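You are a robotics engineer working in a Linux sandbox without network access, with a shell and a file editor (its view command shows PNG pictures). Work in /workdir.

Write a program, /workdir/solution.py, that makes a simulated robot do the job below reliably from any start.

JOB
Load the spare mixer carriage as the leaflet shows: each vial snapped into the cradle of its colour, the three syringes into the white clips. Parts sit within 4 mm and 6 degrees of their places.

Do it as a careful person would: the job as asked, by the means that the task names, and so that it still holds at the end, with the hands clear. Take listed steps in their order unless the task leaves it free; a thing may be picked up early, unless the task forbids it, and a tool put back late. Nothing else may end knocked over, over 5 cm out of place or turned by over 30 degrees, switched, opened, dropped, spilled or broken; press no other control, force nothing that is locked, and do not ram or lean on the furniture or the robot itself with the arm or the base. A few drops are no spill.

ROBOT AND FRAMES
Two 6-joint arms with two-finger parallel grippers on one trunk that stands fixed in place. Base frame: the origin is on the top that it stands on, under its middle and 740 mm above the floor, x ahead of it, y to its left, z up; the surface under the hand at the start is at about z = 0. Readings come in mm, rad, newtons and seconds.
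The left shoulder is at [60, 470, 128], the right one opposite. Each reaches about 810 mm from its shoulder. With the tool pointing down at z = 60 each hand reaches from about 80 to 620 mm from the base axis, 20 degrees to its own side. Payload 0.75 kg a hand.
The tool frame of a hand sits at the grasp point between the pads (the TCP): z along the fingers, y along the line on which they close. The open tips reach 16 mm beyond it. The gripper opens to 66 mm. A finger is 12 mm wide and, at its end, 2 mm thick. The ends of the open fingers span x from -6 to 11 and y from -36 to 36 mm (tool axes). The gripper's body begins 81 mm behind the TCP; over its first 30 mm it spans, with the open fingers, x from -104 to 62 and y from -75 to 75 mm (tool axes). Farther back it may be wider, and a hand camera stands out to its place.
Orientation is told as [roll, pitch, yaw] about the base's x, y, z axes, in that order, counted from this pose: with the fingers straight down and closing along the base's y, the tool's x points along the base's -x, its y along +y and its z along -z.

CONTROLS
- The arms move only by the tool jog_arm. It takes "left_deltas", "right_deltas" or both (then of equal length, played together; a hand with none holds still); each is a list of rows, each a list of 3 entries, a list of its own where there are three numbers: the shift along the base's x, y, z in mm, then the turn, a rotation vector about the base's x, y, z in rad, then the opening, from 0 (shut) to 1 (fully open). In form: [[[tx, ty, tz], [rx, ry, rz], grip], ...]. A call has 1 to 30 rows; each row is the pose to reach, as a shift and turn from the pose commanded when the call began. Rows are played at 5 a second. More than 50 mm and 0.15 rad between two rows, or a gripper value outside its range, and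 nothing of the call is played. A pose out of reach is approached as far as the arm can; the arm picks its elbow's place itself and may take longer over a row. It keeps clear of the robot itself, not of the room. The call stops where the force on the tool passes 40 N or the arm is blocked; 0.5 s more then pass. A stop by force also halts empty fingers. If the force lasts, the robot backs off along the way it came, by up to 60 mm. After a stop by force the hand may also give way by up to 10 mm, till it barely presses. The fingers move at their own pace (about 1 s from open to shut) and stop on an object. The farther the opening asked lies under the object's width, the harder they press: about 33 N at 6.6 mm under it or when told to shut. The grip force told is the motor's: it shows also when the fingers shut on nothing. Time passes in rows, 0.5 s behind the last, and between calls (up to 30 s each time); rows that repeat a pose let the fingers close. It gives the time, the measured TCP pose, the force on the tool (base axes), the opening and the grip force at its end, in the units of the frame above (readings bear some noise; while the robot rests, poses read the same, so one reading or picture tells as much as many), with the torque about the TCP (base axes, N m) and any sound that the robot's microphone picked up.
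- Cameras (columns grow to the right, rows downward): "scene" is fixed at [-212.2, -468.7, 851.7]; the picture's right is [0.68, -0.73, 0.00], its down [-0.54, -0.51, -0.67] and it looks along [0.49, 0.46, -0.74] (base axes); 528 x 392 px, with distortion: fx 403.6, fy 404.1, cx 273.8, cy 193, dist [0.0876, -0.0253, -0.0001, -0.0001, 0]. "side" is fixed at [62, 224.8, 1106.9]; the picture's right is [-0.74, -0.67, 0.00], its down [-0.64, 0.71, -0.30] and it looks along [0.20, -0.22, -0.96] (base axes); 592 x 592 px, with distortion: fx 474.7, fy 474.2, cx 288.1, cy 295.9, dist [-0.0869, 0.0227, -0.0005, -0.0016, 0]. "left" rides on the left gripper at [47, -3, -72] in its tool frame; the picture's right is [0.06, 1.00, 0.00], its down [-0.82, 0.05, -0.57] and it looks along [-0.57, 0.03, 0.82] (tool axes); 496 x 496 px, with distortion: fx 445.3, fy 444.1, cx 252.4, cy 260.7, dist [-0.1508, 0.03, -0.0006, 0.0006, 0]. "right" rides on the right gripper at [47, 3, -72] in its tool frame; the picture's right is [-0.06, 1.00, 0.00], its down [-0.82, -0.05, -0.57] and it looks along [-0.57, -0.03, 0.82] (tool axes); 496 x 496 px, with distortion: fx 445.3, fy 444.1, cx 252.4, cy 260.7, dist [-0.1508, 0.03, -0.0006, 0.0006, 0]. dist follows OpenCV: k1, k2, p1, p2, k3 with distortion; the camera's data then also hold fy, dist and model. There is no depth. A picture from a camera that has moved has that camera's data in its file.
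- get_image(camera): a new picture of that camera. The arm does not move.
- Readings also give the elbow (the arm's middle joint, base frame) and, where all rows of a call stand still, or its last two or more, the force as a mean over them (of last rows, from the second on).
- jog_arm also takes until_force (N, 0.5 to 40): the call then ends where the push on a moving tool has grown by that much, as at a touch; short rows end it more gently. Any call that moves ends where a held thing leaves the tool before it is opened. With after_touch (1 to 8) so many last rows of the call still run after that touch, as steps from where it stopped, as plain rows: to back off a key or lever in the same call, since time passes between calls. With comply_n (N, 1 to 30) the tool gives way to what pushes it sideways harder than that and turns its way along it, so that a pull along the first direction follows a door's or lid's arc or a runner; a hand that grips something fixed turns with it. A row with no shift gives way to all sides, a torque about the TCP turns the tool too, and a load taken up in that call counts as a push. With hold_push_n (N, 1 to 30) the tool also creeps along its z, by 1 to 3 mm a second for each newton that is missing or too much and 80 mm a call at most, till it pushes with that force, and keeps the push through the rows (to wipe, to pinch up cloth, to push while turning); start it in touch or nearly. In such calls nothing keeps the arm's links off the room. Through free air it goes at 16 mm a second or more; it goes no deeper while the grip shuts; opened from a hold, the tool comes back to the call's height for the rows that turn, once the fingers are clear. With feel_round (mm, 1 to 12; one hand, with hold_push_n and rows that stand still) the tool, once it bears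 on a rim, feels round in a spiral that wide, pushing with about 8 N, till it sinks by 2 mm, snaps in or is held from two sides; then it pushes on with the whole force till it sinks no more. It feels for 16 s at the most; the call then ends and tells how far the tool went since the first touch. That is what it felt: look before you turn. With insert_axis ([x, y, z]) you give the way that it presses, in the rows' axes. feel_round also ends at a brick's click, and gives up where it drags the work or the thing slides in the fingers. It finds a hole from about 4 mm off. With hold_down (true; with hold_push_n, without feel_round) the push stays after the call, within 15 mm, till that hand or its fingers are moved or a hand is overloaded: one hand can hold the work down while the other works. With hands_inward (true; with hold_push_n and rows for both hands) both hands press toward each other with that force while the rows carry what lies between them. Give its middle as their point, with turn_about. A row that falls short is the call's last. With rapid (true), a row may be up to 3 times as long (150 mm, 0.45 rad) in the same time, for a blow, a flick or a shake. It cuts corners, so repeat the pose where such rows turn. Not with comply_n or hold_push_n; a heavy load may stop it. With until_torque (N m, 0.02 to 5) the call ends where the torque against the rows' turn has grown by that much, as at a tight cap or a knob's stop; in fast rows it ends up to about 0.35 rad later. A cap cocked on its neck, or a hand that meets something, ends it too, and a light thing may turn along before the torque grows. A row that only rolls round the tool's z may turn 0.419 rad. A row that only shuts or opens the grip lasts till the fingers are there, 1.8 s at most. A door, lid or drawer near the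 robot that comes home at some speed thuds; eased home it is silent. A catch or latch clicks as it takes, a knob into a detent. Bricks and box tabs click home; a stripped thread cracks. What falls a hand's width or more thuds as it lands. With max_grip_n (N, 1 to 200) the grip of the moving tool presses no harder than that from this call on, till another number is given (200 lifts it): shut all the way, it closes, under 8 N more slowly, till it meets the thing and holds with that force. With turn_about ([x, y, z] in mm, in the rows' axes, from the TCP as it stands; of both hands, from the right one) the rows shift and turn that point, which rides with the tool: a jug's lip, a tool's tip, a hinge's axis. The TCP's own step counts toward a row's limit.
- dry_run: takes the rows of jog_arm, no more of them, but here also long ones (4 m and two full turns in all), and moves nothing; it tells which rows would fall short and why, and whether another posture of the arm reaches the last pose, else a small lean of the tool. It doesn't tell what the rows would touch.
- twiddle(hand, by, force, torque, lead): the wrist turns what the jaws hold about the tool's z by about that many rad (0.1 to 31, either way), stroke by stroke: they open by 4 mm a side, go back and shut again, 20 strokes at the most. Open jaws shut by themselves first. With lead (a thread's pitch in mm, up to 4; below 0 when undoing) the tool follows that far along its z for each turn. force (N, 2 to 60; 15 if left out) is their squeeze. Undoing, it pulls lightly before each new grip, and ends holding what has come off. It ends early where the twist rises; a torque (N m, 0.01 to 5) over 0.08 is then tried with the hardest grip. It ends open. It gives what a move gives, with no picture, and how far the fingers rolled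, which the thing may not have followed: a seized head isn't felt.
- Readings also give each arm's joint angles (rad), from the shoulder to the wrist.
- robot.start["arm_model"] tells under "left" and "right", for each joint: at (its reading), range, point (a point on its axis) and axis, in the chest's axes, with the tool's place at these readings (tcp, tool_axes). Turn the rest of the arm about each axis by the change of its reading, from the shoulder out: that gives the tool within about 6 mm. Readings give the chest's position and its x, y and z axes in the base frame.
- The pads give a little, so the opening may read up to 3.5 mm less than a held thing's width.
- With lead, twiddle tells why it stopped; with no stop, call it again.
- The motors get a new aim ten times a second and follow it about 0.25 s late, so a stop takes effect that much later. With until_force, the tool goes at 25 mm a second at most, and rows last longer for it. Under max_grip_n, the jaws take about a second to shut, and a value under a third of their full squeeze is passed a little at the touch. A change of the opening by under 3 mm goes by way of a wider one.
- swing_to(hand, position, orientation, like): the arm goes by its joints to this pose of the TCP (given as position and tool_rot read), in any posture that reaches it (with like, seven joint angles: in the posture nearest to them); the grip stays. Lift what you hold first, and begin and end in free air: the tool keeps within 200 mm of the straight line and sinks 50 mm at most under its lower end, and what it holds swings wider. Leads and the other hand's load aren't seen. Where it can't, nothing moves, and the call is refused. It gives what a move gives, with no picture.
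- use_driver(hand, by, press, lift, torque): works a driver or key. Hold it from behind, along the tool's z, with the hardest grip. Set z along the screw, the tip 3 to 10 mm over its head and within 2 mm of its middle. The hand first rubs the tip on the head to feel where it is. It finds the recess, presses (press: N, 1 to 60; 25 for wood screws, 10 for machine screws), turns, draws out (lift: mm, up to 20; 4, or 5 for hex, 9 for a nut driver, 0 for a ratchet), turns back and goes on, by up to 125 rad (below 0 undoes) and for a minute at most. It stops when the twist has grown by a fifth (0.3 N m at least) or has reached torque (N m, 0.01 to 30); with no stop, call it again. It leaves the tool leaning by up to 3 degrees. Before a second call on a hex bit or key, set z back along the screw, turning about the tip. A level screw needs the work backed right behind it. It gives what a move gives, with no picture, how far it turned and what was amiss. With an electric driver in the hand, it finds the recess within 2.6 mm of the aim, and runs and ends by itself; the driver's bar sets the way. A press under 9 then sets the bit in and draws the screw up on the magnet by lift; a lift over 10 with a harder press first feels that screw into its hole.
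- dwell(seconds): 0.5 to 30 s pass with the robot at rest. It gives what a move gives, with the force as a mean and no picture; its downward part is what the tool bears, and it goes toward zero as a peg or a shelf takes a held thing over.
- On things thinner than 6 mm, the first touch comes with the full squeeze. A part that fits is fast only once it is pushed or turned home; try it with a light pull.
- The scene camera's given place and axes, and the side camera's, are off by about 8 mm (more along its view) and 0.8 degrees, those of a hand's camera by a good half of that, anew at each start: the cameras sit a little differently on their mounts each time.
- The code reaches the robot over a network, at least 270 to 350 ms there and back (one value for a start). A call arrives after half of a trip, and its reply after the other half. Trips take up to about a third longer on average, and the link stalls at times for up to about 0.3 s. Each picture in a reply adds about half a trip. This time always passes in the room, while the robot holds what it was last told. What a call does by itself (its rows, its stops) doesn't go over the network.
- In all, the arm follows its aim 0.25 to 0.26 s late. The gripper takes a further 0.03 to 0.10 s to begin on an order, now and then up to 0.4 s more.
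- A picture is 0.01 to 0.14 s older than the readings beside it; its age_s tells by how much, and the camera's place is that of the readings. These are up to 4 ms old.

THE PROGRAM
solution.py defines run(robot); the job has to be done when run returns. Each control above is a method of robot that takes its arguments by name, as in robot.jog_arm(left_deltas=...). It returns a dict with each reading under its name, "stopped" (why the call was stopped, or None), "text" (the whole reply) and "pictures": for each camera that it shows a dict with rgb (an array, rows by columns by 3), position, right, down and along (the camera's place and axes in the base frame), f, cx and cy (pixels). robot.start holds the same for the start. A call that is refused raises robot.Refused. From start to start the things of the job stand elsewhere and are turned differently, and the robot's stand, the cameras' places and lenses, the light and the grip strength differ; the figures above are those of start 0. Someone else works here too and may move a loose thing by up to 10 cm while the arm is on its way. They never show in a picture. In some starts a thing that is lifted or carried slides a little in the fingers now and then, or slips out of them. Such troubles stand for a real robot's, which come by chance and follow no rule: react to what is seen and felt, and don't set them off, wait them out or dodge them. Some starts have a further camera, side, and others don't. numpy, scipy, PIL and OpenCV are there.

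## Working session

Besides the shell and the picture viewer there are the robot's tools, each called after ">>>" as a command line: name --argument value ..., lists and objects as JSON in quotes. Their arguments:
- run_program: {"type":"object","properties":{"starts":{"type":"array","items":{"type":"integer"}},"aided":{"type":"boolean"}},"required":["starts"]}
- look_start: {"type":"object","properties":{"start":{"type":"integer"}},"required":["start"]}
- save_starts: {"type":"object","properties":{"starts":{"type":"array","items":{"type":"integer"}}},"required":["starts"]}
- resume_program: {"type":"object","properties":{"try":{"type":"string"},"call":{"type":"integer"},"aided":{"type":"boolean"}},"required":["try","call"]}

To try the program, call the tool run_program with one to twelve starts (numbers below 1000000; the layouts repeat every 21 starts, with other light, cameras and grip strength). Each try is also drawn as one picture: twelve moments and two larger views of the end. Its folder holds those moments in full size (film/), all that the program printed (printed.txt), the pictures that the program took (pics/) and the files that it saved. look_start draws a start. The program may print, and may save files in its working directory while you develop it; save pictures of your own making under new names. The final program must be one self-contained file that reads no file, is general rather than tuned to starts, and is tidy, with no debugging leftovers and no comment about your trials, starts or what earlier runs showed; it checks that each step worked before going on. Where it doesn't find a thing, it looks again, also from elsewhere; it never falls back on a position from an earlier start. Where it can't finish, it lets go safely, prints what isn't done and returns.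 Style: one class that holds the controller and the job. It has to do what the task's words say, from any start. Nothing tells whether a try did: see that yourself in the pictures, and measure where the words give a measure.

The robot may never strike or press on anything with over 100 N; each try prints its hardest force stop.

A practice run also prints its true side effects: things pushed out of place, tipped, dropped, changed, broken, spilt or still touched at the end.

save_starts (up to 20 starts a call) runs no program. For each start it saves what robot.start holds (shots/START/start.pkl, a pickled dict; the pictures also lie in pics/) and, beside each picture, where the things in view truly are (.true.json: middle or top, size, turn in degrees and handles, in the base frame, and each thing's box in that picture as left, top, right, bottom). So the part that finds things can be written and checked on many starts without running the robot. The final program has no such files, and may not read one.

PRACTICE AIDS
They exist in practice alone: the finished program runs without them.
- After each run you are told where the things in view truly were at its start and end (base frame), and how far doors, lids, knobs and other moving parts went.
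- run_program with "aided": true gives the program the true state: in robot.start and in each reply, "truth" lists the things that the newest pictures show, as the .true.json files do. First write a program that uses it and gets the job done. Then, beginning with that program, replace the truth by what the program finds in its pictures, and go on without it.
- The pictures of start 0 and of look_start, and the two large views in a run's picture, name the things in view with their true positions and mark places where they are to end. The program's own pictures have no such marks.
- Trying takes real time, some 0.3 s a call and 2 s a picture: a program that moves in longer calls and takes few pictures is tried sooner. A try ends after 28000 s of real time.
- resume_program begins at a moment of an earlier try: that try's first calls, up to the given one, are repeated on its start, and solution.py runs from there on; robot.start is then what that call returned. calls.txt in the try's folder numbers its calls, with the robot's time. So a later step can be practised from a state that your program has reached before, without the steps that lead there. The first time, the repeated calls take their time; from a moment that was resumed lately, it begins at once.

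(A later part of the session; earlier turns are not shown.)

```bash
cd /workdir; wc -l src/*.py; cat mk.sh; cat src/a_geo.py src/b_models.py
```

```text
   196 src/a_geo.py
   165 src/b_models.py
   206 src/c_vision.py
   191 src/d_find.py
    83 src/dev_tail.py
   395 src/e_class.py
   416 src/f_job.py
    30 src/t_dith.py
    30 src/t_dry.py
     5 src/t_job.py
    26 src/t_leaf.py
     7 src/t_survey.py
  1750 total
#!/bin/bash
cd /workdir
cat src/[a-g]_*.py > main.py
if [ -n "$1" ]; then cat main.py src/dev_tail.py src/$1 > solution.py; fi
python3 -c "import main"
"""Load the mixer carriage: each vial into the cradle of its colour, then the three syringes into the clips.

Lengths are in mm and angles in rad. Poses are 4 x 4 frames, in the base frame unless named otherwise.
"""
from functools import partial
from itertools import combinations, product
from types import SimpleNamespace as Bag

import cv2
import numpy as np
from scipy.optimize import least_squares
from scipy.spatial.transform import Rotation

DEG = np.pi / 180
X, Y, Z = 0, 1, 2


# ---------------------------------------------------------------- frames

def rot(vector):
    return cv2.Rodrigues(np.array(vector, float))[0]


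def rotvec(matrix):
    return Rotation.from_matrix(matrix).as_rotvec()


def frame(origin=(0, 0, 0), axes=np.eye(3)):
    origin = np.asarray(origin, float)
    T = np.zeros(origin.shape[:-1] + (4, 4)) + np.eye(4)
    T[..., :3, :3], T[..., :3, 3] = axes, origin
    return T


def spin(axis, angle):
    """Turn about a coordinate axis; an array of angles gives an array of frames."""
    T = np.zeros(np.shape(angle) + (4, 4)) + np.eye(4)
    i, j = (axis + 1) % 3, (axis + 2) % 3
    T[..., i, i] = T[..., j, j] = np.cos(angle)
    T[..., j, i], T[..., i, j] = np.sin(angle), -np.sin(angle)
    return T


def inv(T):
    return frame(-T[:3, :3].T @ T[:3, 3], T[:3, :3].T)


def apply(T, points):
    points = np.asarray(points, float)
    if T.ndim == 2:
        return points @ T[:3, :3].T + T[:3, 3]
    return points @ T[:, :3, :3].transpose(0, 2, 1) + T[:, None, :3, 3]


def step(vector):
    return frame(vector[:3], rot(vector[3:]))


def unstep(T):
    return np.r_[T[:3, 3], rotvec(T[:3, :3])]


def raised(T, height):
    return frame((0, 0, height)) @ T


def length(vector):
    return np.linalg.norm(vector, axis=-1)


def unit(vector):
    vector = np.asarray(vector, float)
    return vector / (length(vector)[..., None] + 1e-12)


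def apart(A, B):
    """How far two poses differ: their distance, with each degree between them counted as a millimetre."""
    return length(unstep(inv(A) @ B) / (1, 1, 1, DEG, DEG, DEG))


def along(origin, axis):
    """Frame with its z on the axis and its x as far downward as that allows."""
    z = unit(axis)
    y = unit(np.cross(z, (0, 0, -1) if abs(z[2]) < .99 else (1, 0, 0)))
    return frame(origin, np.c_[np.cross(y, z), y, z])


def spread(shift, turn):
    """Covariance of a pose in its own axes, from standard deviations in mm and degrees."""
    return np.diag(np.r_[np.ones(3) * shift, np.ones(3) * turn * DEG] ** 2)


def carry_over(cov, T):
    """Covariance of the pose P @ T, given that of P."""
    back = T[:3, :3].T
    A = np.block([[back, back @ np.cross(np.eye(3), T[:3, 3]).T], [np.zeros((3, 3)), back]])
    return A @ cov @ A.T


# ---------------------------------------------------------------- arms

JOINT_LOW = np.array([-3.0, -1.76, .3, -3.0, .25, -3.02])
JOINT_HIGH = np.array([3.0, 1.18, 3.05, 3.0, 2.16, 3.02])
FRICTION = np.array([.33, .5, .55, .2, .2, .35]) * DEG
SOFTNESS = np.array([.13, .14, .125, .3, .3, .3]) * DEG       # give per N m
FULL_GAP = 66.0
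PAD_X = 3.5                                                   # middle of the pads along the tool's x

# Balls (x, y, z, radius) that cover a finger (y counted from its pad), the hand and the links.
FINGER_BALLS = np.array([(x, y, z, r) for xs, y, z, r in (
    ((1, 7), 1, 12.6, 2), ((-1, 8), 3.5, 5, 3.5), ((-3, 8), 6.5, -5, 5.5), ((-5, 9), 10, -17, 7.5),
    ((-9, 11), 13.5, -32, 10), ((-13, 16), 16, -48, 12), ((-8, 10), 16, -62, 12)) for x in xs], float)
HAND_BALLS = np.array([(x, y, -84, 17) for x in (-8, 10) for y in (-60, -36, -12, 12, 36, 60)] + [
    (52, 0, -79, 13), (32, 0, -84, 8), (-84, 0, -112, 32), (-45, 0, -120, 22),
    (0, 0, -115, 36), (0, 0, -155, 38), (0, 0, -200, 45)], float)
FOREARM_BALLS = np.array([(0, 0, z, r) for z, r in ((0, 55), (60, 38), (110, 36), (160, 38), (205, 40), (250, 42))], float)
UPPER_ARM_BALLS = np.array([(0, 0, z, r) for z, r in ((0, 65), (70, 45), (130, 36), (180, 36), (230, 40), (290, 55))], float)


def links(side, q):
    """Frames of the upper arm, the forearm and the tool; side is -1 for the left arm and 1 for the right."""
    upper = frame((60, -470 * side, 128)) @ spin(Z, side * q[..., 0]) @ spin(Y, q[..., 1])
    fore = upper @ frame((59.55, 0, 300)) @ spin(Y, q[..., 2])
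    wrist = fore @ frame((0, 0, 300)) @ spin(Z, side * q[..., 3]) @ spin(Y, q[..., 4]) @ spin(Z, side * q[..., 5])
    return upper, fore, wrist @ frame((0, 0, 199.8))


def solve_joints(side, tool):
    """Joint angles for tool poses, elbow up and wrist bent forward; NaN where out of reach."""
    wrist = tool[..., :3, 3] - 199.8 * tool[..., :3, 2] - (60, -470 * side, 128)
    heading, far, upper = np.arctan2(wrist[..., 1], wrist[..., 0]), length(wrist), np.hypot(59.55, 300)
    lean = np.arctan2(length(wrist[..., :2]), wrist[..., 2])
    with np.errstate(invalid="ignore"):
        shoulder = lean - np.arccos((upper ** 2 + far ** 2 - 300 ** 2) / (2 * upper * far)) - np.arctan2(59.55, 300)
        fore = lean + np.arccos((300 ** 2 + far ** 2 - upper ** 2) / (600 * far))
    M = spin(Y, -fore) @ spin(Z, -heading) @ tool
    return np.stack([side * heading, shoulder, fore - shoulder, side * np.arctan2(M[..., 1, 2], M[..., 0, 2]),
                     np.arccos(np.clip(M[..., 2, 2], -1, 1)), side * np.arctan2(M[..., 2, 1], -M[..., 2, 0])], -1)


def load_torques(side, q, force, gravity=9.81):
    """Joint torques (N m) from a force (N) at the TCP and from the arm's own masses."""
    def energy(q):
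        upper, fore, tool = links(side, q)
        masses = .8 * upper @ (40, 0, 204, 1) + 1.2 * fore @ (0, 0, 165, 1) + .75 * tool @ (-10, 0, -120, 1)
        return (gravity * masses[..., 2] - tool[..., :3, 3] @ force) / 1000
    return (energy(q)[..., None] - energy(q[..., None, :] + 1e-4 * np.eye(6))) / 1e-4


def nominal_mount(side):
    """The hand camera in the tool frame, as drawn."""
    return frame((47.43, 2.8 * side, -71.6)) @ spin(Z, 3.44 * DEG * side) @ spin(Y, -35.08 * DEG) @ spin(Z, 90 * DEG)


def hand_balls(gap):
    finger = FINGER_BALLS + (0, gap / 2, 0, 0)
    return np.r_[finger, finger * (1, -1, 1, 1), HAND_BALLS]


def placed(T, balls):
    centres = apply(T, balls[:, :3])
    return np.concatenate([centres, np.broadcast_to(balls[:, 3:], centres.shape[:-1] + (1,))], -1)


def ball_gap(a, b):
    """Least distance between two sets of balls, for each posture."""
    apart = (a[..., :3] ** 2).sum(-1)[:, :, None] + (b[..., :3] ** 2).sum(-1)[:, None]
    apart = np.sqrt(np.maximum(apart - 2 * a[..., :3] @ b[..., :3].transpose(0, 2, 1), 0))
    return (apart - a[:, :, None, 3] - b[:, None, :, 3]).min((1, 2))


# ---------------------------------------------------------------- solids

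def block(T, low, high):
    low, high = np.array(low, float), np.array(high, float)
    return Bag(into=inv(T @ frame((low + high) / 2)), half=(high - low) / 2)


def rod(T, radius, start, end):
    return Bag(into=inv(T @ frame((0, 0, (start + end) / 2))), half=np.array([radius, (end - start) / 2]))


def distance_to(solid, points):
    """Signed distance of points from a block or a rod."""
    x, y, z = np.abs(solid.into[:3, :3] @ points.reshape(-1, 3).T + solid.into[:3, 3:])
    over = np.array([np.hypot(x, y), z] if len(solid.half) == 2 else [x, y, z]) - solid.half[:, None]
    return (np.sqrt((np.maximum(over, 0) ** 2).sum(0)) + np.minimum(over.max(0), 0)).reshape(points.shape[:-1])


TABLE = block(frame(), (-2000, -2000, -500), (2000, 2000, 0))
LOOSE_LAYER = block(frame(), (-2000, -2000, -500), (2000, 2000, 100))
UNSEEN = block(frame(), (200, -2000, -500), (2000, 2000, 230))
ROBOT_BODY = [rod(frame(), 57, -50, 60), rod(along((0, 0, 0), (-159, 0, 555)), 42, 0, 760),
              *(rod(frame((60, y, 0)), radius, -50, top) for y in (470, -470) for radius, top in ((118, 45), (106, 85)))]


# ---------------------------------------------------------------- what the things look like

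COLOURS = ("green", "yellow", "red", "blue")                  # in the leaflet's order
CRADLE_Y = {colour: -77.0 * i for i, colour in enumerate(COLOURS)}
CLIP_Y = (-297.0, -347.0, -397.0)
LEAFLET_LEAN = 27 * DEG
TAG = (-88.4, 50.6)                                           # x and z of the flat colour tags


def outline(points, colour="", closed=True, pitch=2.0):
    """Edge samples (point, direction, colour) along a polygon."""
    points, samples = np.array(points, float), []
    for a, b in zip(points, np.roll(points, -1, 0) if closed else points[1:]):
        span = length(b - a)
        n = max(1, int(span / (pitch if span < 80 else 5)))
        samples += [(a + (b - a) * (i + 1) / (n + 1), (b - a) / span, colour) for i in range(n)]
    return samples


def strand(points, colour="", pitch=2.0):
    return outline(points, colour, False, pitch)


def flat(x0, x1, y0, y1, z, colour=""):
    return outline([(x0, y0, z), (x1, y0, z), (x1, y1, z), (x0, y1, z)], colour)


def ring(z, radius, colour=""):
    angles = np.linspace(0, 2 * np.pi, int(24 + 2 * radius), endpoint=False)
    return [((radius * np.cos(a), radius * np.sin(a), z), (-np.sin(a), np.cos(a), 0), colour) for a in angles]


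def packed(samples):
    return tuple(np.array(column) for column in zip(*samples))


def carriage_model():
    """The carriage. Its origin is on the table under the middle of the green cradle's wire clips."""
    edges = strand([(20.3, -268, 50), (20.3, -422.6, 50), (-95.7, -422.6, 50), (-95.7, 51.2, 50), (20.3, 51.2, 50)])
    walls = [(-95.7, -422.6, 20, 20.3, 51.2, 49.5), (15.6, -266, 50, 20.4, 35, 79), (-80, -267, 50, -77.2, 36, 61.4)]
    walls += [(-80, y0, 50, -77.2, y1, 83) for y0, y1 in ((13, 36), (-64, -13), (-141, -90), (-218, -167), (-267, -244))]
    fittings, spots = [], []
    for colour, y in CRADLE_Y.items():
        edges += flat(-95.6, -81.2, y - 22, y + 22, 50.6, colour) + flat(15.6, 20.4, y - 21.9, y + 21.9, 79.9, colour)
        spots += [((x, y + d, z), colour) for x, z in ((-91, 50), (-86, 50), (18, 79)) for d in (-16, -6, 6, 16)]
        for x in (15.6, 20.4):
            edges += strand([(x, y - 21.9, 79.9), (x, y - 21.9, 57.9), (x, y + 21.9, 57.9), (x, y + 21.9, 79.9)], colour)
        for x in (-80.1, -77.2):
            edges += strand([(x, y - 12.7, 77), (x, y - 12.7, 61.5), (x, y + 12.7, 61.5), (x, y + 12.7, 77)])
            edges += strand([(x, y + 17, 83.5), (x, y + 32, 83.5)]) + strand([(x, y - 17, 83.5), (x, y - 32, 83.5)])
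        for s in (-1, 1):
            foot, ridge, back = y + s * 12.1, y + s * 20.45, y + s * 23.1
            edges += outline([(-54.2, foot, 49.8), (-14.1, foot, 49.8), (-14.1, ridge, 58.1), (-54.2, ridge, 58.1)])
            edges += strand([(-54.2, back, 57.6), (-14.1, back, 57.6)])
            fittings += [(-10, y + s * 26 - 5, 50, 10, y + s * 26 + 5, 102), (-54, ridge - 3, 50, -14, ridge + 3, 58)]
    for y in CLIP_Y:
        edges += flat(-70.15, -56, y - 6, y + 6, 62.4)
        walls.append((-70, y - 6, 50, -56, y + 6, 62))
        for s in (-1, 1):
            knee, lip = y + s * 7, y + s * 14.4
            edges += outline([(-69.2, knee, 76.8), (-69.2, lip, 83.9), (-56.9, lip, 83.9), (-56.9, knee, 76.8)])
            walls.append((-69, y + s * 10 - 2, 50, -57, y + s * 10 + 2, 77))
            fittings.append((-69, y + s * 11 - 4, 50, -57, y + s * 11 + 4, 84))
        for x0, x1 in ((-10.7, -5.55), (1.0, 6.15)):
            walls.append((x0, y - 15, 50, x1, y + 15, 62))
            for s in (-1, 1):
                inner, outer = y + s * 11.5, y + s * 15
                walls.append((x0, y + s * 12.2 - 2.8, 50, x1, y + s * 12.2 + 2.8, 73.5))
                edges += strand([(x0, outer, 73.8), (x1, outer, 73.8)])
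                for x in (x0, x1):
                    edges += strand([(x, inner, 73.8), (x, outer, 73.8), (x, outer, 57)])
            for x in (x0, x1):
                edges += strand([(x, y - 8.9, 62.5), (x, y + 8.9, 62.5)])
    return Bag(edges=packed(edges), walls=np.array(walls, float), spots=packed(spots),
               boxes=[(-100, -424, -50, 22, 53, 51)] + walls + fittings,
               hull=[(-100, -424, -50, 22, 53, 51), (-81, -413, -50, 21, 37, 84), (-10, -262, -50, 10, 31, 102)])


def part_shape(profile, edges, rods, **figures):
    """A turned part with its z towards the coloured head; profile rows are (z, radius, colour from there on)."""
    sides = [(z0 + (z1 - z0) * t, r0 + (r1 - r0) * t, (r1 - r0) / (z1 - z0), colour)
             for (z0, r0, colour), (z1, r1, _) in zip(profile, profile[1:]) if z1 - z0 > 1
             for t in np.linspace(0, 1, max(3, int((z1 - z0) / 1.5) + 2))[1:-1]]
    balls = [(0, 0, z, r * 1.08) for r, a, b in rods
             for z in np.linspace(min(a + .6 * r, (a + b) / 2), max(b - .6 * r, (a + b) / 2), int((b - a) / (r + 3)) + 1)]
    return Bag(profile=np.array([row[:2] for row in profile], float).T, sides=packed(sides), edges=packed(edges),
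               rods=rods, balls=np.array(balls), **figures)


def grasp(z, lean, depth=0.0, roll=0.0, cost=0.0):
    """The tool in a part's frame: pads at z, wrist leaning towards the head, the axis depth beyond the TCP."""
    pose = frame((0, 0, z)) @ spin(Z, roll * DEG) @ spin(Y, (90 + lean) * DEG) @ frame((-PAD_X, 0, -depth))
    return Bag(pose=pose, cost=cost, z=z, lean=lean, roll=roll)


CARRIAGE = carriage_model()

# The vial's origin is 45 mm above its bottom.
VIAL = part_shape(
    profile=[(-45, 22, ""), (-44, 24.5, ""), (6.35, 24.5, "own"), (22.15, 24.5, ""), (27, 24.35, ""), (32, 23.4, ""),
             (36, 20, ""), (39, 15.9, ""), (43, 8.9, ""), (54.5, 8.2, ""), (54.6, 10.6, ""), (62.7, 10.6, ""),
             (62.8, 11.4, "own"), (66, 11.4, "")],
    edges=ring(-34.75, 24.5) + ring(6.35, 24.5, "own") + ring(22.15, 24.5, "own") + ring(54.6, 10.6)
    + ring(62.8, 11.4, "own") + ring(66, 11.4, "own"),
    rods=[(24.5, -45, 36), (12, 36, 66)], radius=24.5, head=65.0, head_size=11.8, foot=44.5, weight=1.3,
    mark=14.25, mark_size=15.0, mark_bulge=19.0, roll_freedom=.003,
    grasps=[grasp(0, 28, 4), grasp(0, 35, 4, cost=1), grasp(4, 20, 4, cost=3), grasp(-2, 45, 4, cost=6)],
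    rough_grasps=[grasp(24, 90), grasp(18, 70), grasp(12, 55)] + [grasp(59, lean, 4, cost=6) for lean in (0, 25, 45, 65, 90)]
    + [grasp(z, lean, 7, cost=3) for z in (-22, -5, 15) for lean in (-25, 0, 25)],
    openings=(66.0, 60.0, 55.0), release=58.0,
    way_in=[(7.5, 35), (7.5, 26), (7.5, 9), (4, 0)], beyond=2.0, push=(6, 0, -3))

# The syringe's origin is the middle of its flange, whose wings lie along y.
FLANGE = [(-8.3, -9.2), (-8.3, 9.2), (-4.4, 15.4), (4.4, 15.4), (8.3, 9.2), (8.3, -9.2), (4.4, -15.4), (-4.4, -15.4)]
SYRINGE = part_shape(
    profile=[(-43.8, 8.4, ""), (-41.4, 8.4, ""), (-41.3, 6.3, ""), (-1.3, 6.3, ""), (-1.2, 8.55, ""), (75, 8.55, ""),
             (82, 4.4, ""), (87.7, 4.4, ""), (87.8, 5.5, "own"), (97, 5.5, "own"), (100.9, 3.5, "")],
    edges=ring(-43.8, 8.4) + ring(-41.4, 8.4) + ring(87.8, 5.5, "own") + ring(100.9, 3.5, "own")
    + outline([(x, y, -1.25) for x, y in FLANGE], pitch=1) + outline([(x, y, 1.25) for x, y in FLANGE], pitch=1),
    rods=[(8.5, -44, 101), (15.5, -1.5, 1.5)], radius=8.5, head=94.3, head_size=6.8, foot=44.0, weight=.1,
    mark=94.3, mark_size=6.8, mark_bulge=0.0, roll_freedom=1.0,
    grasps=[grasp(28, lean, 8.5 + lean / 20 + abs(roll) / 7, roll, lean / 8 + abs(roll)) for lean in (0, 15, 28) for roll in (0, -10, 10)],
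    rough_grasps=[grasp(z, lean, 9 + abs(lean) / 18 + abs(roll) / 7, roll, abs(lean) / 10 + abs(roll) / 2 + abs(z - 40) / 12)
                  for z in (-25, 45, 66, 94) for lean in (-25, 0, 20, 35) for roll in (0, -14, 14)],
    openings=(40.0, 28.0), release=30.0,
    way_in=[(0, 17), (0, 8), (0, 0)], beyond=0.0, push=(0, 0, -6))


def behind_walls(eye, points, walls):
    sight = eye - points
    sight = np.where(np.abs(sight) < 1e-6, 1e-6, sight)[:, None]
    a, b = (walls[:, :3] + .3 - points[:, None]) / sight, (walls[:, 3:] - .3 - points[:, None]) / sight
    return (np.maximum(np.minimum(a, b).max(2), 0) < np.minimum(np.maximum(a, b).min(2), 1)).any(1)


def carriage_edges(eye):
    """The carriage's edges that show from the eye, which is given in the carriage's frame."""
    keep = ~behind_walls(eye, CARRIAGE.edges[0], CARRIAGE.walls)
    return tuple(column[keep] for column in CARRIAGE.edges)


def part_edges(shape, colour, eye):
    """A part's contour and rims that show from the eye, which is given in the part's frame."""
    z, radius, slope, names = shape.sides
    cosine = (radius + slope * (eye[2] - z)) / (length(eye[:2]) + 1e-6)
    groups = [shape.edges]
    for s in (-1, 1):
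        angle = np.arctan2(eye[1], eye[0]) + s * np.arccos(np.clip(cosine, -1, 1))
        out, real = np.c_[np.cos(angle), np.sin(angle)], np.abs(cosine) < .95
        groups.append((np.c_[out * radius[:, None], z][real], unit(np.c_[out * slope[:, None], z * 0 + 1])[real], names[real]))
    points, tangents, names = (np.concatenate(column) for column in zip(*groups))
    sight = points[:, None] + unit(eye - points)[:, None] * np.geomspace(.7, 70, 16)[:, None]
    keep = (length(sight[..., :2]) > np.interp(sight[..., 2], *shape.profile, 0, 0) - .3).all(1)
    return points[keep], tangents[keep], np.where(names == "own", colour, "")[keep]


def finger_corners(gap, s):
    corners = np.array([(-20.7, 5.62, -40), (-.69, 0, 14.5), (9.06, 0, 14.6), (9.03, 1.88, 14.8), (15.9, 17.53, -20)])
    return (corners + (0, gap / 2, 0)) * (1, s, 1)


def finger_edges(gap):
    return packed(strand(finger_corners(gap, 1), pitch=1) + strand(finger_corners(gap, -1), pitch=1))
```

```bash
cd /workdir; cat src/c_vision.py src/d_find.py
```

```text
# ---------------------------------------------------------------- pictures

# Middle hue, half width of the hue range and least saturation of each paint.
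PAINTS = {"green": (135, 35, .3), "yellow": (45, 15, .5), "red": (0, 17, .42), "blue": (217, 18, .42), "purple": (270, 24, .28)}
RIDGE_BORDER = 48


def make_view(picture, camera, gain=(1, 1, 1), carriage=None):
    rgb = cv2.GaussianBlur(np.asarray(picture["rgb"], np.float32), (0, 0), .7) * np.float32(gain)
    return Bag(rgb=rgb, free=np.ones(rgb.shape[:2], np.uint8), paints={}, ridges={},
               into=inv(camera), eye=camera[:3, 3], carriage=carriage,
               size=np.array(rgb.shape[1::-1]), focal=np.array([picture["f"], picture.get("fy", picture["f"])]),
               centre=np.array([picture["cx"], picture["cy"]]), lens=np.array(picture.get("dist", np.zeros(5)), float))


def paint_map(view, colour):
    """For each pixel, from 0 to 1, how far it has this colour. Pale is whatever lacks the table's blue tinge."""
    if colour == "pale":
        return np.float32(cv2.blur(view.rgb[..., 0] - .96 * view.rgb[..., 2], (3, 3)) > 0)
    if colour not in view.paints:
        hue, saturation, value = cv2.split(cv2.cvtColor(view.rgb, cv2.COLOR_RGB2HSV))
        middle, half, least = PAINTS[colour]
        view.paints[colour] = (np.clip((half - np.abs((hue - middle + 180) % 360 - 180)) / 5 + .5, 0, 1)
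                               * np.clip((saturation - least) / .12 + .5, 0, 1) * np.clip((saturation * value - 10) / 8, 0, 1))
    return view.paints[colour]


def project(view, points):
    points = apply(view.into, points)
    depth = np.maximum(points[..., 2], 1.0)
    x, y = points[..., 0] / depth, points[..., 1] / depth
    r = np.minimum(x * x + y * y, 1.2)
    k1, k2, p1, p2, k3 = view.lens
    bulge = 1 + r * (k1 + r * (k2 + r * k3)) + 2 * np.clip(p1 * y + p2 * x, -.01, .01)
    return np.stack([x * bulge + p2 * r, y * bulge + p1 * r], -1) * view.focal + view.centre


def rays(view, pixels):
    K = np.array([[view.focal[0], 0, view.centre[0]], [0, view.focal[1], view.centre[1]], [0, 0, 1]])
    flat_rays = cv2.undistortPoints(np.array(pixels, float).reshape(-1, 1, 2), K, view.lens).reshape(-1, 2)
    return unit(np.c_[flat_rays, np.ones(len(flat_rays))]) @ view.into[:3, :3]


def pixel_size(view, points):
    """Millimetres a pixel at these points."""
    return apply(view.into, points)[..., 2] / view.focal[0]


def at_height(view, pixel, z):
    """The point at height z that shows in this pixel."""
    ray = rays(view, pixel)[0]
    return view.eye + ray * (z - view.eye[2]) / min(ray[2], -1e-3)


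def sample(image, pixels):
    pixels = np.asarray(pixels, np.float32)
    values = cv2.remap(image, pixels.reshape(len(pixels), -1, 2), None, cv2.INTER_LINEAR, borderMode=cv2.BORDER_REPLICATE)
    return values.reshape(pixels.shape[:-1] + image.shape[2:])


def in_sight(view, points):
    """Pixels of points, and which of them show: in the picture's uncovered part, and not behind the carriage."""
    pixels = project(view, points)
    keep = (pixel_size(view, points) > .045) & (pixels > 4).all(1) & (pixels < view.size - 5).all(1)
    column, row = pixels[keep].round().astype(int).T
    keep[keep] = view.free[row, column]
    if view.carriage is not None:
        into = inv(view.carriage)
        keep &= ~behind_walls(apply(into, view.eye), apply(into, points), CARRIAGE.walls[:2])
    return pixels, keep


def cover(view, points):
    """Mark as hidden what lies behind the hull of these points."""
    points = points[pixel_size(view, points) > .034]
    if len(points) > 2:
        hull = cv2.convexHull(project(view, points).round().astype(np.int32))
        cv2.fillConvexPoly(view.free, hull, 0)
        cv2.polylines(view.free, [hull], True, 0, 9)


def blobs(view, colour):
    """Middle and area of each patch of a paint."""
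    _, _, stats, middles = cv2.connectedComponentsWithStats((paint_map(view, colour) * view.free > .5).astype(np.uint8))
    return [(middle, area) for middle, area in zip(middles[1:], stats[1:, 4]) if area >= 15]


def visible_edges(view, T, edges):
    points, ways, colours = edges(apply(inv(T), view.eye))
    seen = apply(T, points)
    pixels, keep = in_sight(view, seen)
    tangent = project(view, apply(T, points + .5 * ways)) - pixels
    keep &= length(tangent) * pixel_size(view, seen) > .12
    tangent = unit(tangent[keep])
    return points[keep], colours[keep], pixels[keep], np.c_[-tangent[:, 1], tangent[:, 0]]


def edge_offsets(view, pixels, normals, colours, reach):
    """For each edge sample, how far along its normal the picture's edge lies, and how clear that edge is."""
    s = np.arange(-reach - 3, reach + 3.01, .5)
    line = pixels[:, None] + s[:, None] * normals[:, None]
    aside = np.c_[normals[:, 1], -normals[:, 0]][:, None]
    profile = sum(sample(view.rgb, line + k * aside) for k in (-1.2, 0, 1.2)) / 3
    slope = length(profile[:, 2:] - profile[:, :-2]) / (profile[:, 1:-1].mean(2) + 60) * 100
    before, here, after, s = slope[:, 3:-5], slope[:, 4:-4], slope[:, 5:-3], s[5:-5]
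    merit = ((here >= before) & (here > after)) * np.clip((here - 1.5) / (here + 4), 0, 1)
    for name in set(colours) - {""}:
        paint = sample(paint_map(view, name), line[colours == name])
        merit[colours == name] *= 1.6 * np.abs(paint[:, 10:] - paint[:, :-10])
    best = np.arange(len(pixels)), (merit * np.exp(-.5 * (s / (.7 * reach)) ** 2)).argmax(1)
    a, b, c = before[best], here[best], after[best]
    return s[best[1]] + .5 * np.clip(.5 * (a - c) / np.minimum(a - 2 * b + c, -1e-6), -.5, .5), merit[best]


def edge_jacobian(view, T, points, normals):
    pixels = project(view, apply(T, points))
    moves = np.stack([((project(view, apply(T, points + .01 * e)) - pixels) * normals).sum(1) / .01 for e in np.eye(3)], 1)
    return np.c_[moves, np.cross(points, moves)]


def edge_evidence(view, T, edges, reach):
    points, colours, pixels, normals = visible_edges(view, T, edges)
    if len(points) < 12:
        return None
    slack = np.hypot(.6, .25 / pixel_size(view, apply(T, points)))
    return *edge_offsets(view, pixels, normals, colours, reach), edge_jacobian(view, T, points, normals), slack, colours != ""


def refine(views, T, edges, prior, cov, reaches=(7, 5, 4, 3, 2, 2)):
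    """Pull a model's pose T onto the pictures' edges. The fit tells what share of all edges, and of the painted ones, agree."""
    stiffness = np.linalg.inv(cov)
    for reach in reaches:
        evidence = list(filter(None, (edge_evidence(view, T, edges, reach) for view in views)))
        if not evidence:
            return None
        offsets, merit, J, slack, painted = (np.concatenate(column) for column in zip(*evidence))
        away, change = unstep(inv(prior) @ T), np.zeros(6)
        for scale in (1.0, .6, .4):
            weight = merit / (1 + ((offsets - J @ change) / (scale * reach)) ** 2) ** 2
            info = J.T @ (J * weight[:, None])
            change = np.linalg.solve(info + stiffness, J.T @ (weight * offsets) - stiffness @ away)
        T = T @ step(change)
    agree, away = merit * np.exp(-.5 * ((offsets - J @ change) / slack) ** 2), unstep(inv(prior) @ T)
    return Bag(pose=T, info=info, support=agree.sum(), worth=agree.sum() - away @ stiffness @ away,
               share=agree.mean(), painted=(agree[painted].sum() + 14 * agree.mean()) / (painted.sum() + 14))


def best_fit(fits):
    return max(filter(None, fits), key=lambda fit: fit.worth, default=None)


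def ridge_maps(view, colour):
    """Half-size maps of the picture's edges, one for each of eight directions."""
    if colour not in view.ridges:
        grey = cv2.GaussianBlur(paint_map(view, colour), (0, 0), .8) * 40 if colour else np.log(view.rgb.mean(2) + 60) * 173
        gx, gy = cv2.Sobel(grey, cv2.CV_32F, 1, 0) / 8, cv2.Sobel(grey, cv2.CV_32F, 0, 1) / 8
        size, angle = np.hypot(gx, gy), np.arctan2(gy, gx)
        crest = size > .7 * cv2.dilate(size, np.ones((3, 3)))
        size = np.clip((size - 1.5) / (size + 4), 0, 1) * crest * view.free * (2 if colour else 1)
        view.ridges[colour] = []
        for k in range(8):
            ridge = cv2.dilate(size * cv2.pow(np.cos(angle - k * np.pi / 8), 8), np.ones((3, 3)))
            ridge = cv2.resize(ridge, None, fx=.5, fy=.5, interpolation=cv2.INTER_AREA)
            view.ridges[colour].append(np.pad(cv2.GaussianBlur(ridge, (0, 0), 1.0), RIDGE_BORDER))
    return view.ridges[colour]


def shift_scores(view, pixels, normals, colours, radius):
    pad = int(radius) // 2 + 1
    bins = np.round(np.arctan2(normals[:, 1], normals[:, 0]) / np.pi * 8).astype(int) % 8
    total = np.zeros((2 * pad + 1,) * 2, np.float32)
    for (u, v), k, colour in zip(np.round(pixels / 2 - .25).astype(int) + RIDGE_BORDER, bins, colours):
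        total += ridge_maps(view, colour)[k][v - pad:v + pad + 1, u - pad:u + pad + 1]
    return total


def locate(view, prior, cov, edges, radius, guesses=None, tries=3):
    """Search the picture for a model within radius pixels of each guess, and refine the best matches."""
    found = []
    for T in guesses or [prior]:
        points, colours, pixels, normals = visible_edges(view, T, edges)
        if len(points) >= 12:
            axis, score = unit(apply(T, points.mean(0)) - view.eye), shift_scores(view, pixels, normals, colours, radius)
            for v, u in np.argwhere((score == cv2.dilate(score, np.ones((5, 5)))) & (score > .7 * score.max())):
                found.append((score[v, u], 2.0 * (np.array([u, v]) - len(score) // 2), T, axis, points))
    starts = []
    for _, shift, T, axis, points in sorted(found, key=lambda match: -match[0])[:40]:
        swing = rot(np.cross(axis, rays(view, project(view, view.eye + axis * 100) + shift)[0]))
        T = frame(view.eye, swing) @ frame(-view.eye) @ T
        pixels = project(view, apply(T, points))
        if len(starts) < tries and all(length(project(view, apply(S, points)) - pixels).mean() > 5 for S in starts):
            starts.append(T)
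    return best_fit(refine([view], T, edges, prior, cov) for T in starts + [prior])


def locate_closely(view, prior, cov, edges, radius):
    """Locate a model, and try it nearer and farther too, since a first match often has the wrong size."""
    fit = locate(view, prior, cov, edges, radius)
    points = visible_edges(view, fit.pose, edges)[0] if fit else []
    if len(points):
        sight = apply(fit.pose, points.mean(0)) - view.eye
        starts = [frame(sight * k) @ fit.pose for k in (-.1, -.06, -.03, 0, .03, .07)]
        fit = best_fit([fit] + [refine([view], T, edges, prior, cov, (12, 9, 7, 5, 4, 3, 2)) for T in starts])
    return fit


# ---------------------------------------------------------------- finding things

def gaze(target, distance, heading, pitch):
    """Camera poses that look at the target from that distance, along that heading and that far downward."""
    facing = frame(target) @ spin(Z, heading) @ spin(Y, np.pi / 2 + pitch) @ spin(Z, np.pi / 2)
    return facing @ frame(np.multiply.outer(distance, (0, 0, -1)))


def guess_carriage(view):
    """The carriage's rough pose from two of its colour tags, or None."""
    tags = [(colour, at_height(view, pixel, TAG[1])) for colour in COLOURS for pixel, area in blobs(view, colour) if area > 100]
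    spots, colours = CARRIAGE.spots
    best, most = None, 11
    for (first, a), (second, b) in combinations(tags, 2):
        apart = CRADLE_Y[first] - CRADLE_Y[second]
        if apart and abs(length(a - b) / apart - 1) < .2:
            T = (frame((a + b) / 2) @ spin(Z, np.arctan2(b[0] - a[0], a[1] - b[1]))
                 @ frame((-TAG[0], -(CRADLE_Y[first] + CRADLE_Y[second]) / 2, -TAG[1])))
            pixels, keep = in_sight(view, apply(T, spots))
            score = sum((1.5 * sample(paint_map(view, c), pixels) - .5)[keep & (colours == c)].sum() for c in COLOURS)
            if score > most:
                best, most = T, score
    return best


def convincing(fit, share=.25):
    return fit is not None and fit.share > share and fit.painted > .3 and fit.support * fit.share > 11


def edge_score(view, part, pose, radius=0):
    points, colours, pixels, normals = visible_edges(view, pose, part.edges)
    return shift_scores(view, pixels, normals, colours, radius).max() / (len(points) + 60)


def sized(view, point, area, size):
    """Whether a patch of that area can be a mark of that size at this point."""
    return .55 < np.sqrt(area / np.pi) * pixel_size(view, point) / size < 1.35


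def pale_streaks(view):
    """Middle and direction of each pale patch on the table that is as long and narrow as a syringe's plunger."""
    streaks, bare = [], Bag(**{**vars(view), "free": view.free.copy()})
    cover(bare, apply(view.carriage, np.r_[CARRIAGE.edges[0], CARRIAGE.edges[0] * (1.04, 1, .4)]))
    for contour in cv2.findContours(np.uint8(paint_map(view, "pale")) * bare.free, cv2.RETR_LIST, cv2.CHAIN_APPROX_NONE)[0]:
        ways = rays(view, contour)
        if len(contour) > 40 and ways[:, 2].max() < -.5:
            points = view.eye + ways * (SYRINGE.radius - view.eye[2]) / ways[:, 2:]
            sizes, axes = np.linalg.eigh(np.cov(points.T))
            if 3 < sizes[1] ** .5 < 12 and 12 < sizes[2] ** .5 < 50:
                streaks.append((points.mean(0), axes[:, 2]))
    return streaks


def spot_parts(view, part):
    """Fits of all that looks like this part, standing (a vial) or lying (a syringe) on the table."""
    shape = part.shape
    heads = [(at_height(view, pixel, shape.foot + shape.head if shape is VIAL else shape.radius), area)
             for pixel, area in blobs(view, part.colour)]
    heads = [head for head, area in heads if sized(view, head, area, shape.head_size)]
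    if shape is VIAL:
        fits = [locate(view, frame(head - (0, 0, shape.head)), spread((8, 8, 1), .3), part.edges, 6) for head in heads]
        return [fit for fit in fits if convincing(fit, .3)]
    groups = [[along(head - shape.head * axis, axis) for axis in directions(3, [0])] for head in heads]
    groups += [[along(middle - z * sense * axis, sense * axis) for sense in (-1, 1) for z in range(-30, 45, 2)]
               for middle, axis in pale_streaks(view)]
    groups = [sorted(guesses, key=lambda T: edge_score(view, part, T))[-3:] for guesses in groups]
    fits = [best_fit(locate(view, T, spread((1, 6, 6), (3, .3, .3)), part.edges, 4) for T in guesses) for guesses in groups]
    return [fit for fit in fits if convincing(fit, .3)]


def directions(pitch, tilts):
    yaw, tilt = np.array(list(product(range(0, 360, pitch), tilts))).T * DEG
    return np.c_[np.cos(yaw) * np.cos(tilt), np.sin(yaw) * np.cos(tilt), np.sin(tilt)]


def crossing(origins, ways):
    """The point nearest to these lines, and its distance from the farthest of them."""
    across = np.eye(3) - np.einsum("na,nb->nab", ways, ways)
    point = np.linalg.solve(across.sum(0) + 1e-9 * np.eye(3), np.einsum("nab,nb->a", across, origins))
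    return point, length(np.cross(ways, point - origins)).max()


def mark_points(views, part):
    """Points where two pictures agree in showing a patch like the part's painted mark."""
    lines = [(view, rays(view, pixel)[0], area) for view in views for pixel, area in blobs(view, part.colour)]
    points = []
    for pair in combinations(lines, 2):
        (a, b), ways, _ = zip(*pair)
        if a is not b and ways[0] @ ways[1] < np.cos(10 * DEG):
            point, miss = crossing(np.array([a.eye, b.eye]), ways)
            if miss < 6 and -12 < point[2] < 165 and all(sized(view, point, area, part.shape.mark_size) for view, _, area in pair):
                points.append(point)
    return points


def fit_anyhow(views, part, point):
    """Fit a part that may lie any way with its mark near the point, to pictures from several sides."""
    shape, lines = part.shape, []
    for view in views:
        ways = [rays(view, pixel)[0] for pixel, area in blobs(view, part.colour) if sized(view, point, area, shape.mark_size)]
        way = max(ways, key=lambda way: way @ (point - view.eye), default=None)
        if way is not None and length(np.cross(way, point - view.eye)) < 30:
            lines.append((view.eye, way))
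    guesses = []
    if len(lines) > 1:
        eyes, ways = packed(lines)
        for axis in directions(5, range(-48, 49, 12)):
            mark = crossing(eyes + shape.mark_bulge * unit(ways - np.outer(ways @ axis, axis)), ways)[0]
            guesses.append(along(mark - shape.mark * axis, axis))
    guesses = [T for T in guesses if lowest(part, T) > -12]
    guesses = sorted(guesses, key=lambda T: sum(edge_score(view, part, T, 6) for view in views))[-8:]
    guesses = [T @ spin(Z, roll * DEG) for T in guesses for roll in ((0,) if shape is VIAL else (0, -35, 35, 90))]
    guesses += [fit.pose for view in views for fit in spot_parts(view, part) if length(mark_of(part, fit.pose) - point) < 30]
    cov = spread(8, (6, 8, 15 * shape.roll_freedom))
    return best_fit(refine(views, T, part.edges, T, cov, (12, 9, 7, 5, 4, 3, 2, 2)) for T in guesses)


def mark_of(part, pose):
    return apply(pose, (0, 0, part.shape.mark))


def middle_of(part):
    return apply(part.pose, (0, 0, (part.shape.head - part.shape.foot) / 2))


def lowest(part, pose):
    z, radius = part.shape.profile
    return (pose[2, 3] + z * pose[2, 2] - radius * length(pose[2, :2])).min()


def levelled(part, pose):
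    """The pose put right on the table, if it is nearly so."""
    if abs(lowest(part, pose)) < 9:
        if pose[2, 2] > .99:
            return frame((*pose[:2, 3], part.shape.foot))
        if abs(pose[2, 2]) < .06 and (part.shape is VIAL or abs(pose[2, 1]) < .3):
            return along((*pose[:2, 3], part.shape.radius), pose[:3, 2] * (1, 1, 0))
    return along(pose[:3, 3], pose[:3, 2]) if part.shape is VIAL else pose


def resting(shape, upright, twist):
    """The pose of a part that stands or lies on the table with its middle over the origin."""
    if upright:
        return frame((0, 0, shape.foot))
    on_flange = 7 * abs(twist[0, 1]) * (shape is SYRINGE)
    return along(((shape.head - shape.foot) / 2, 0, shape.radius + on_flange), (-1, 0, 0)) @ twist


def slid_holds(shape, hold, gap, swing):
    """Poses in the tool frame into which a part may have slid, or swung by so many degrees, between pads that far apart."""
    places = [z for z in np.arange(-shape.foot, shape.head, 4) if abs(2 * np.interp(z, *shape.profile) - gap - 1.5) < 4]
    return [frame((PAD_X, 0, 6)) @ spin(Y, pitch * DEG) @ frame(axes=hold[:3, :3]) @ frame((*(-depth * unit(hold[2, :2])), -z))
            for z, depth, pitch in product(places, range(-9, 16, 4), range(-swing, swing + 1, 8))]


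def between_pads(hold):
    return length(apply(inv(hold), (PAD_X, 0, 0))[:2]) < 17


def guess_leaflet(views, carriage):
    """The pose of the leaflet's foot, from where the pictures show paper and where bare table, and how well it fits."""
    u, v = (g.ravel() for g in np.meshgrid(np.r_[-240, -218, np.linspace(-202, 202, 14), 218, 240], [-30, -8, 8, 30, 70, 120, 200, 280]))
    sheet = np.c_[np.where(v > 0, v * np.sin(LEAFLET_LEAN), v), u, np.maximum(v, 0) * np.cos(LEAFLET_LEAN)]
    inside = (np.abs(u) < 210) & (v > 0)
    maps = []
    for view in views:
        cover(view, apply(carriage, CARRIAGE.edges[0]))
        red, green, blue = cv2.split(view.rgb + 1)
        paper = (red > 1.04 * blue) & (red < 1.35 * blue) & (green > 1.035 * blue) & (green > 110)
        maps.append(cv2.blur(np.float32(np.dstack([paper, blue > 1.06 * red])), (15, 15)))

    def poses(grid):
        return carriage @ frame(grid * (1, 1, 0)) @ spin(Z, grid[..., 2] * DEG)

    def scores(grid):
        points = apply(poses(grid), sheet).reshape(-1, 3)
        total = np.zeros((len(points), 2))
        for view, found in zip(views, maps):
            pixels, keep = in_sight(view, points)
            total[keep] += found[pixels[keep, 1].astype(int), pixels[keep, 0].astype(int)]
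        paper, table = total.T.reshape(2, len(grid), -1)
        return np.where(inside, paper - 2 * table, .3 * table - 2 * paper).sum(1)

    grid = np.array(list(product(range(-20, 381, 30), range(-700, 401, 40), range(-30, 31, 15))), float)
    for size in (1, 1, .5, .5, .25, .125):
        score = scores(grid)
        best = grid[score.argmax()]
        grid = best + size * np.array(list(product(range(-30, 31, 15), (-20, 0, 20), range(-10, 11, 5))))
    return poses(best), score.max()
```

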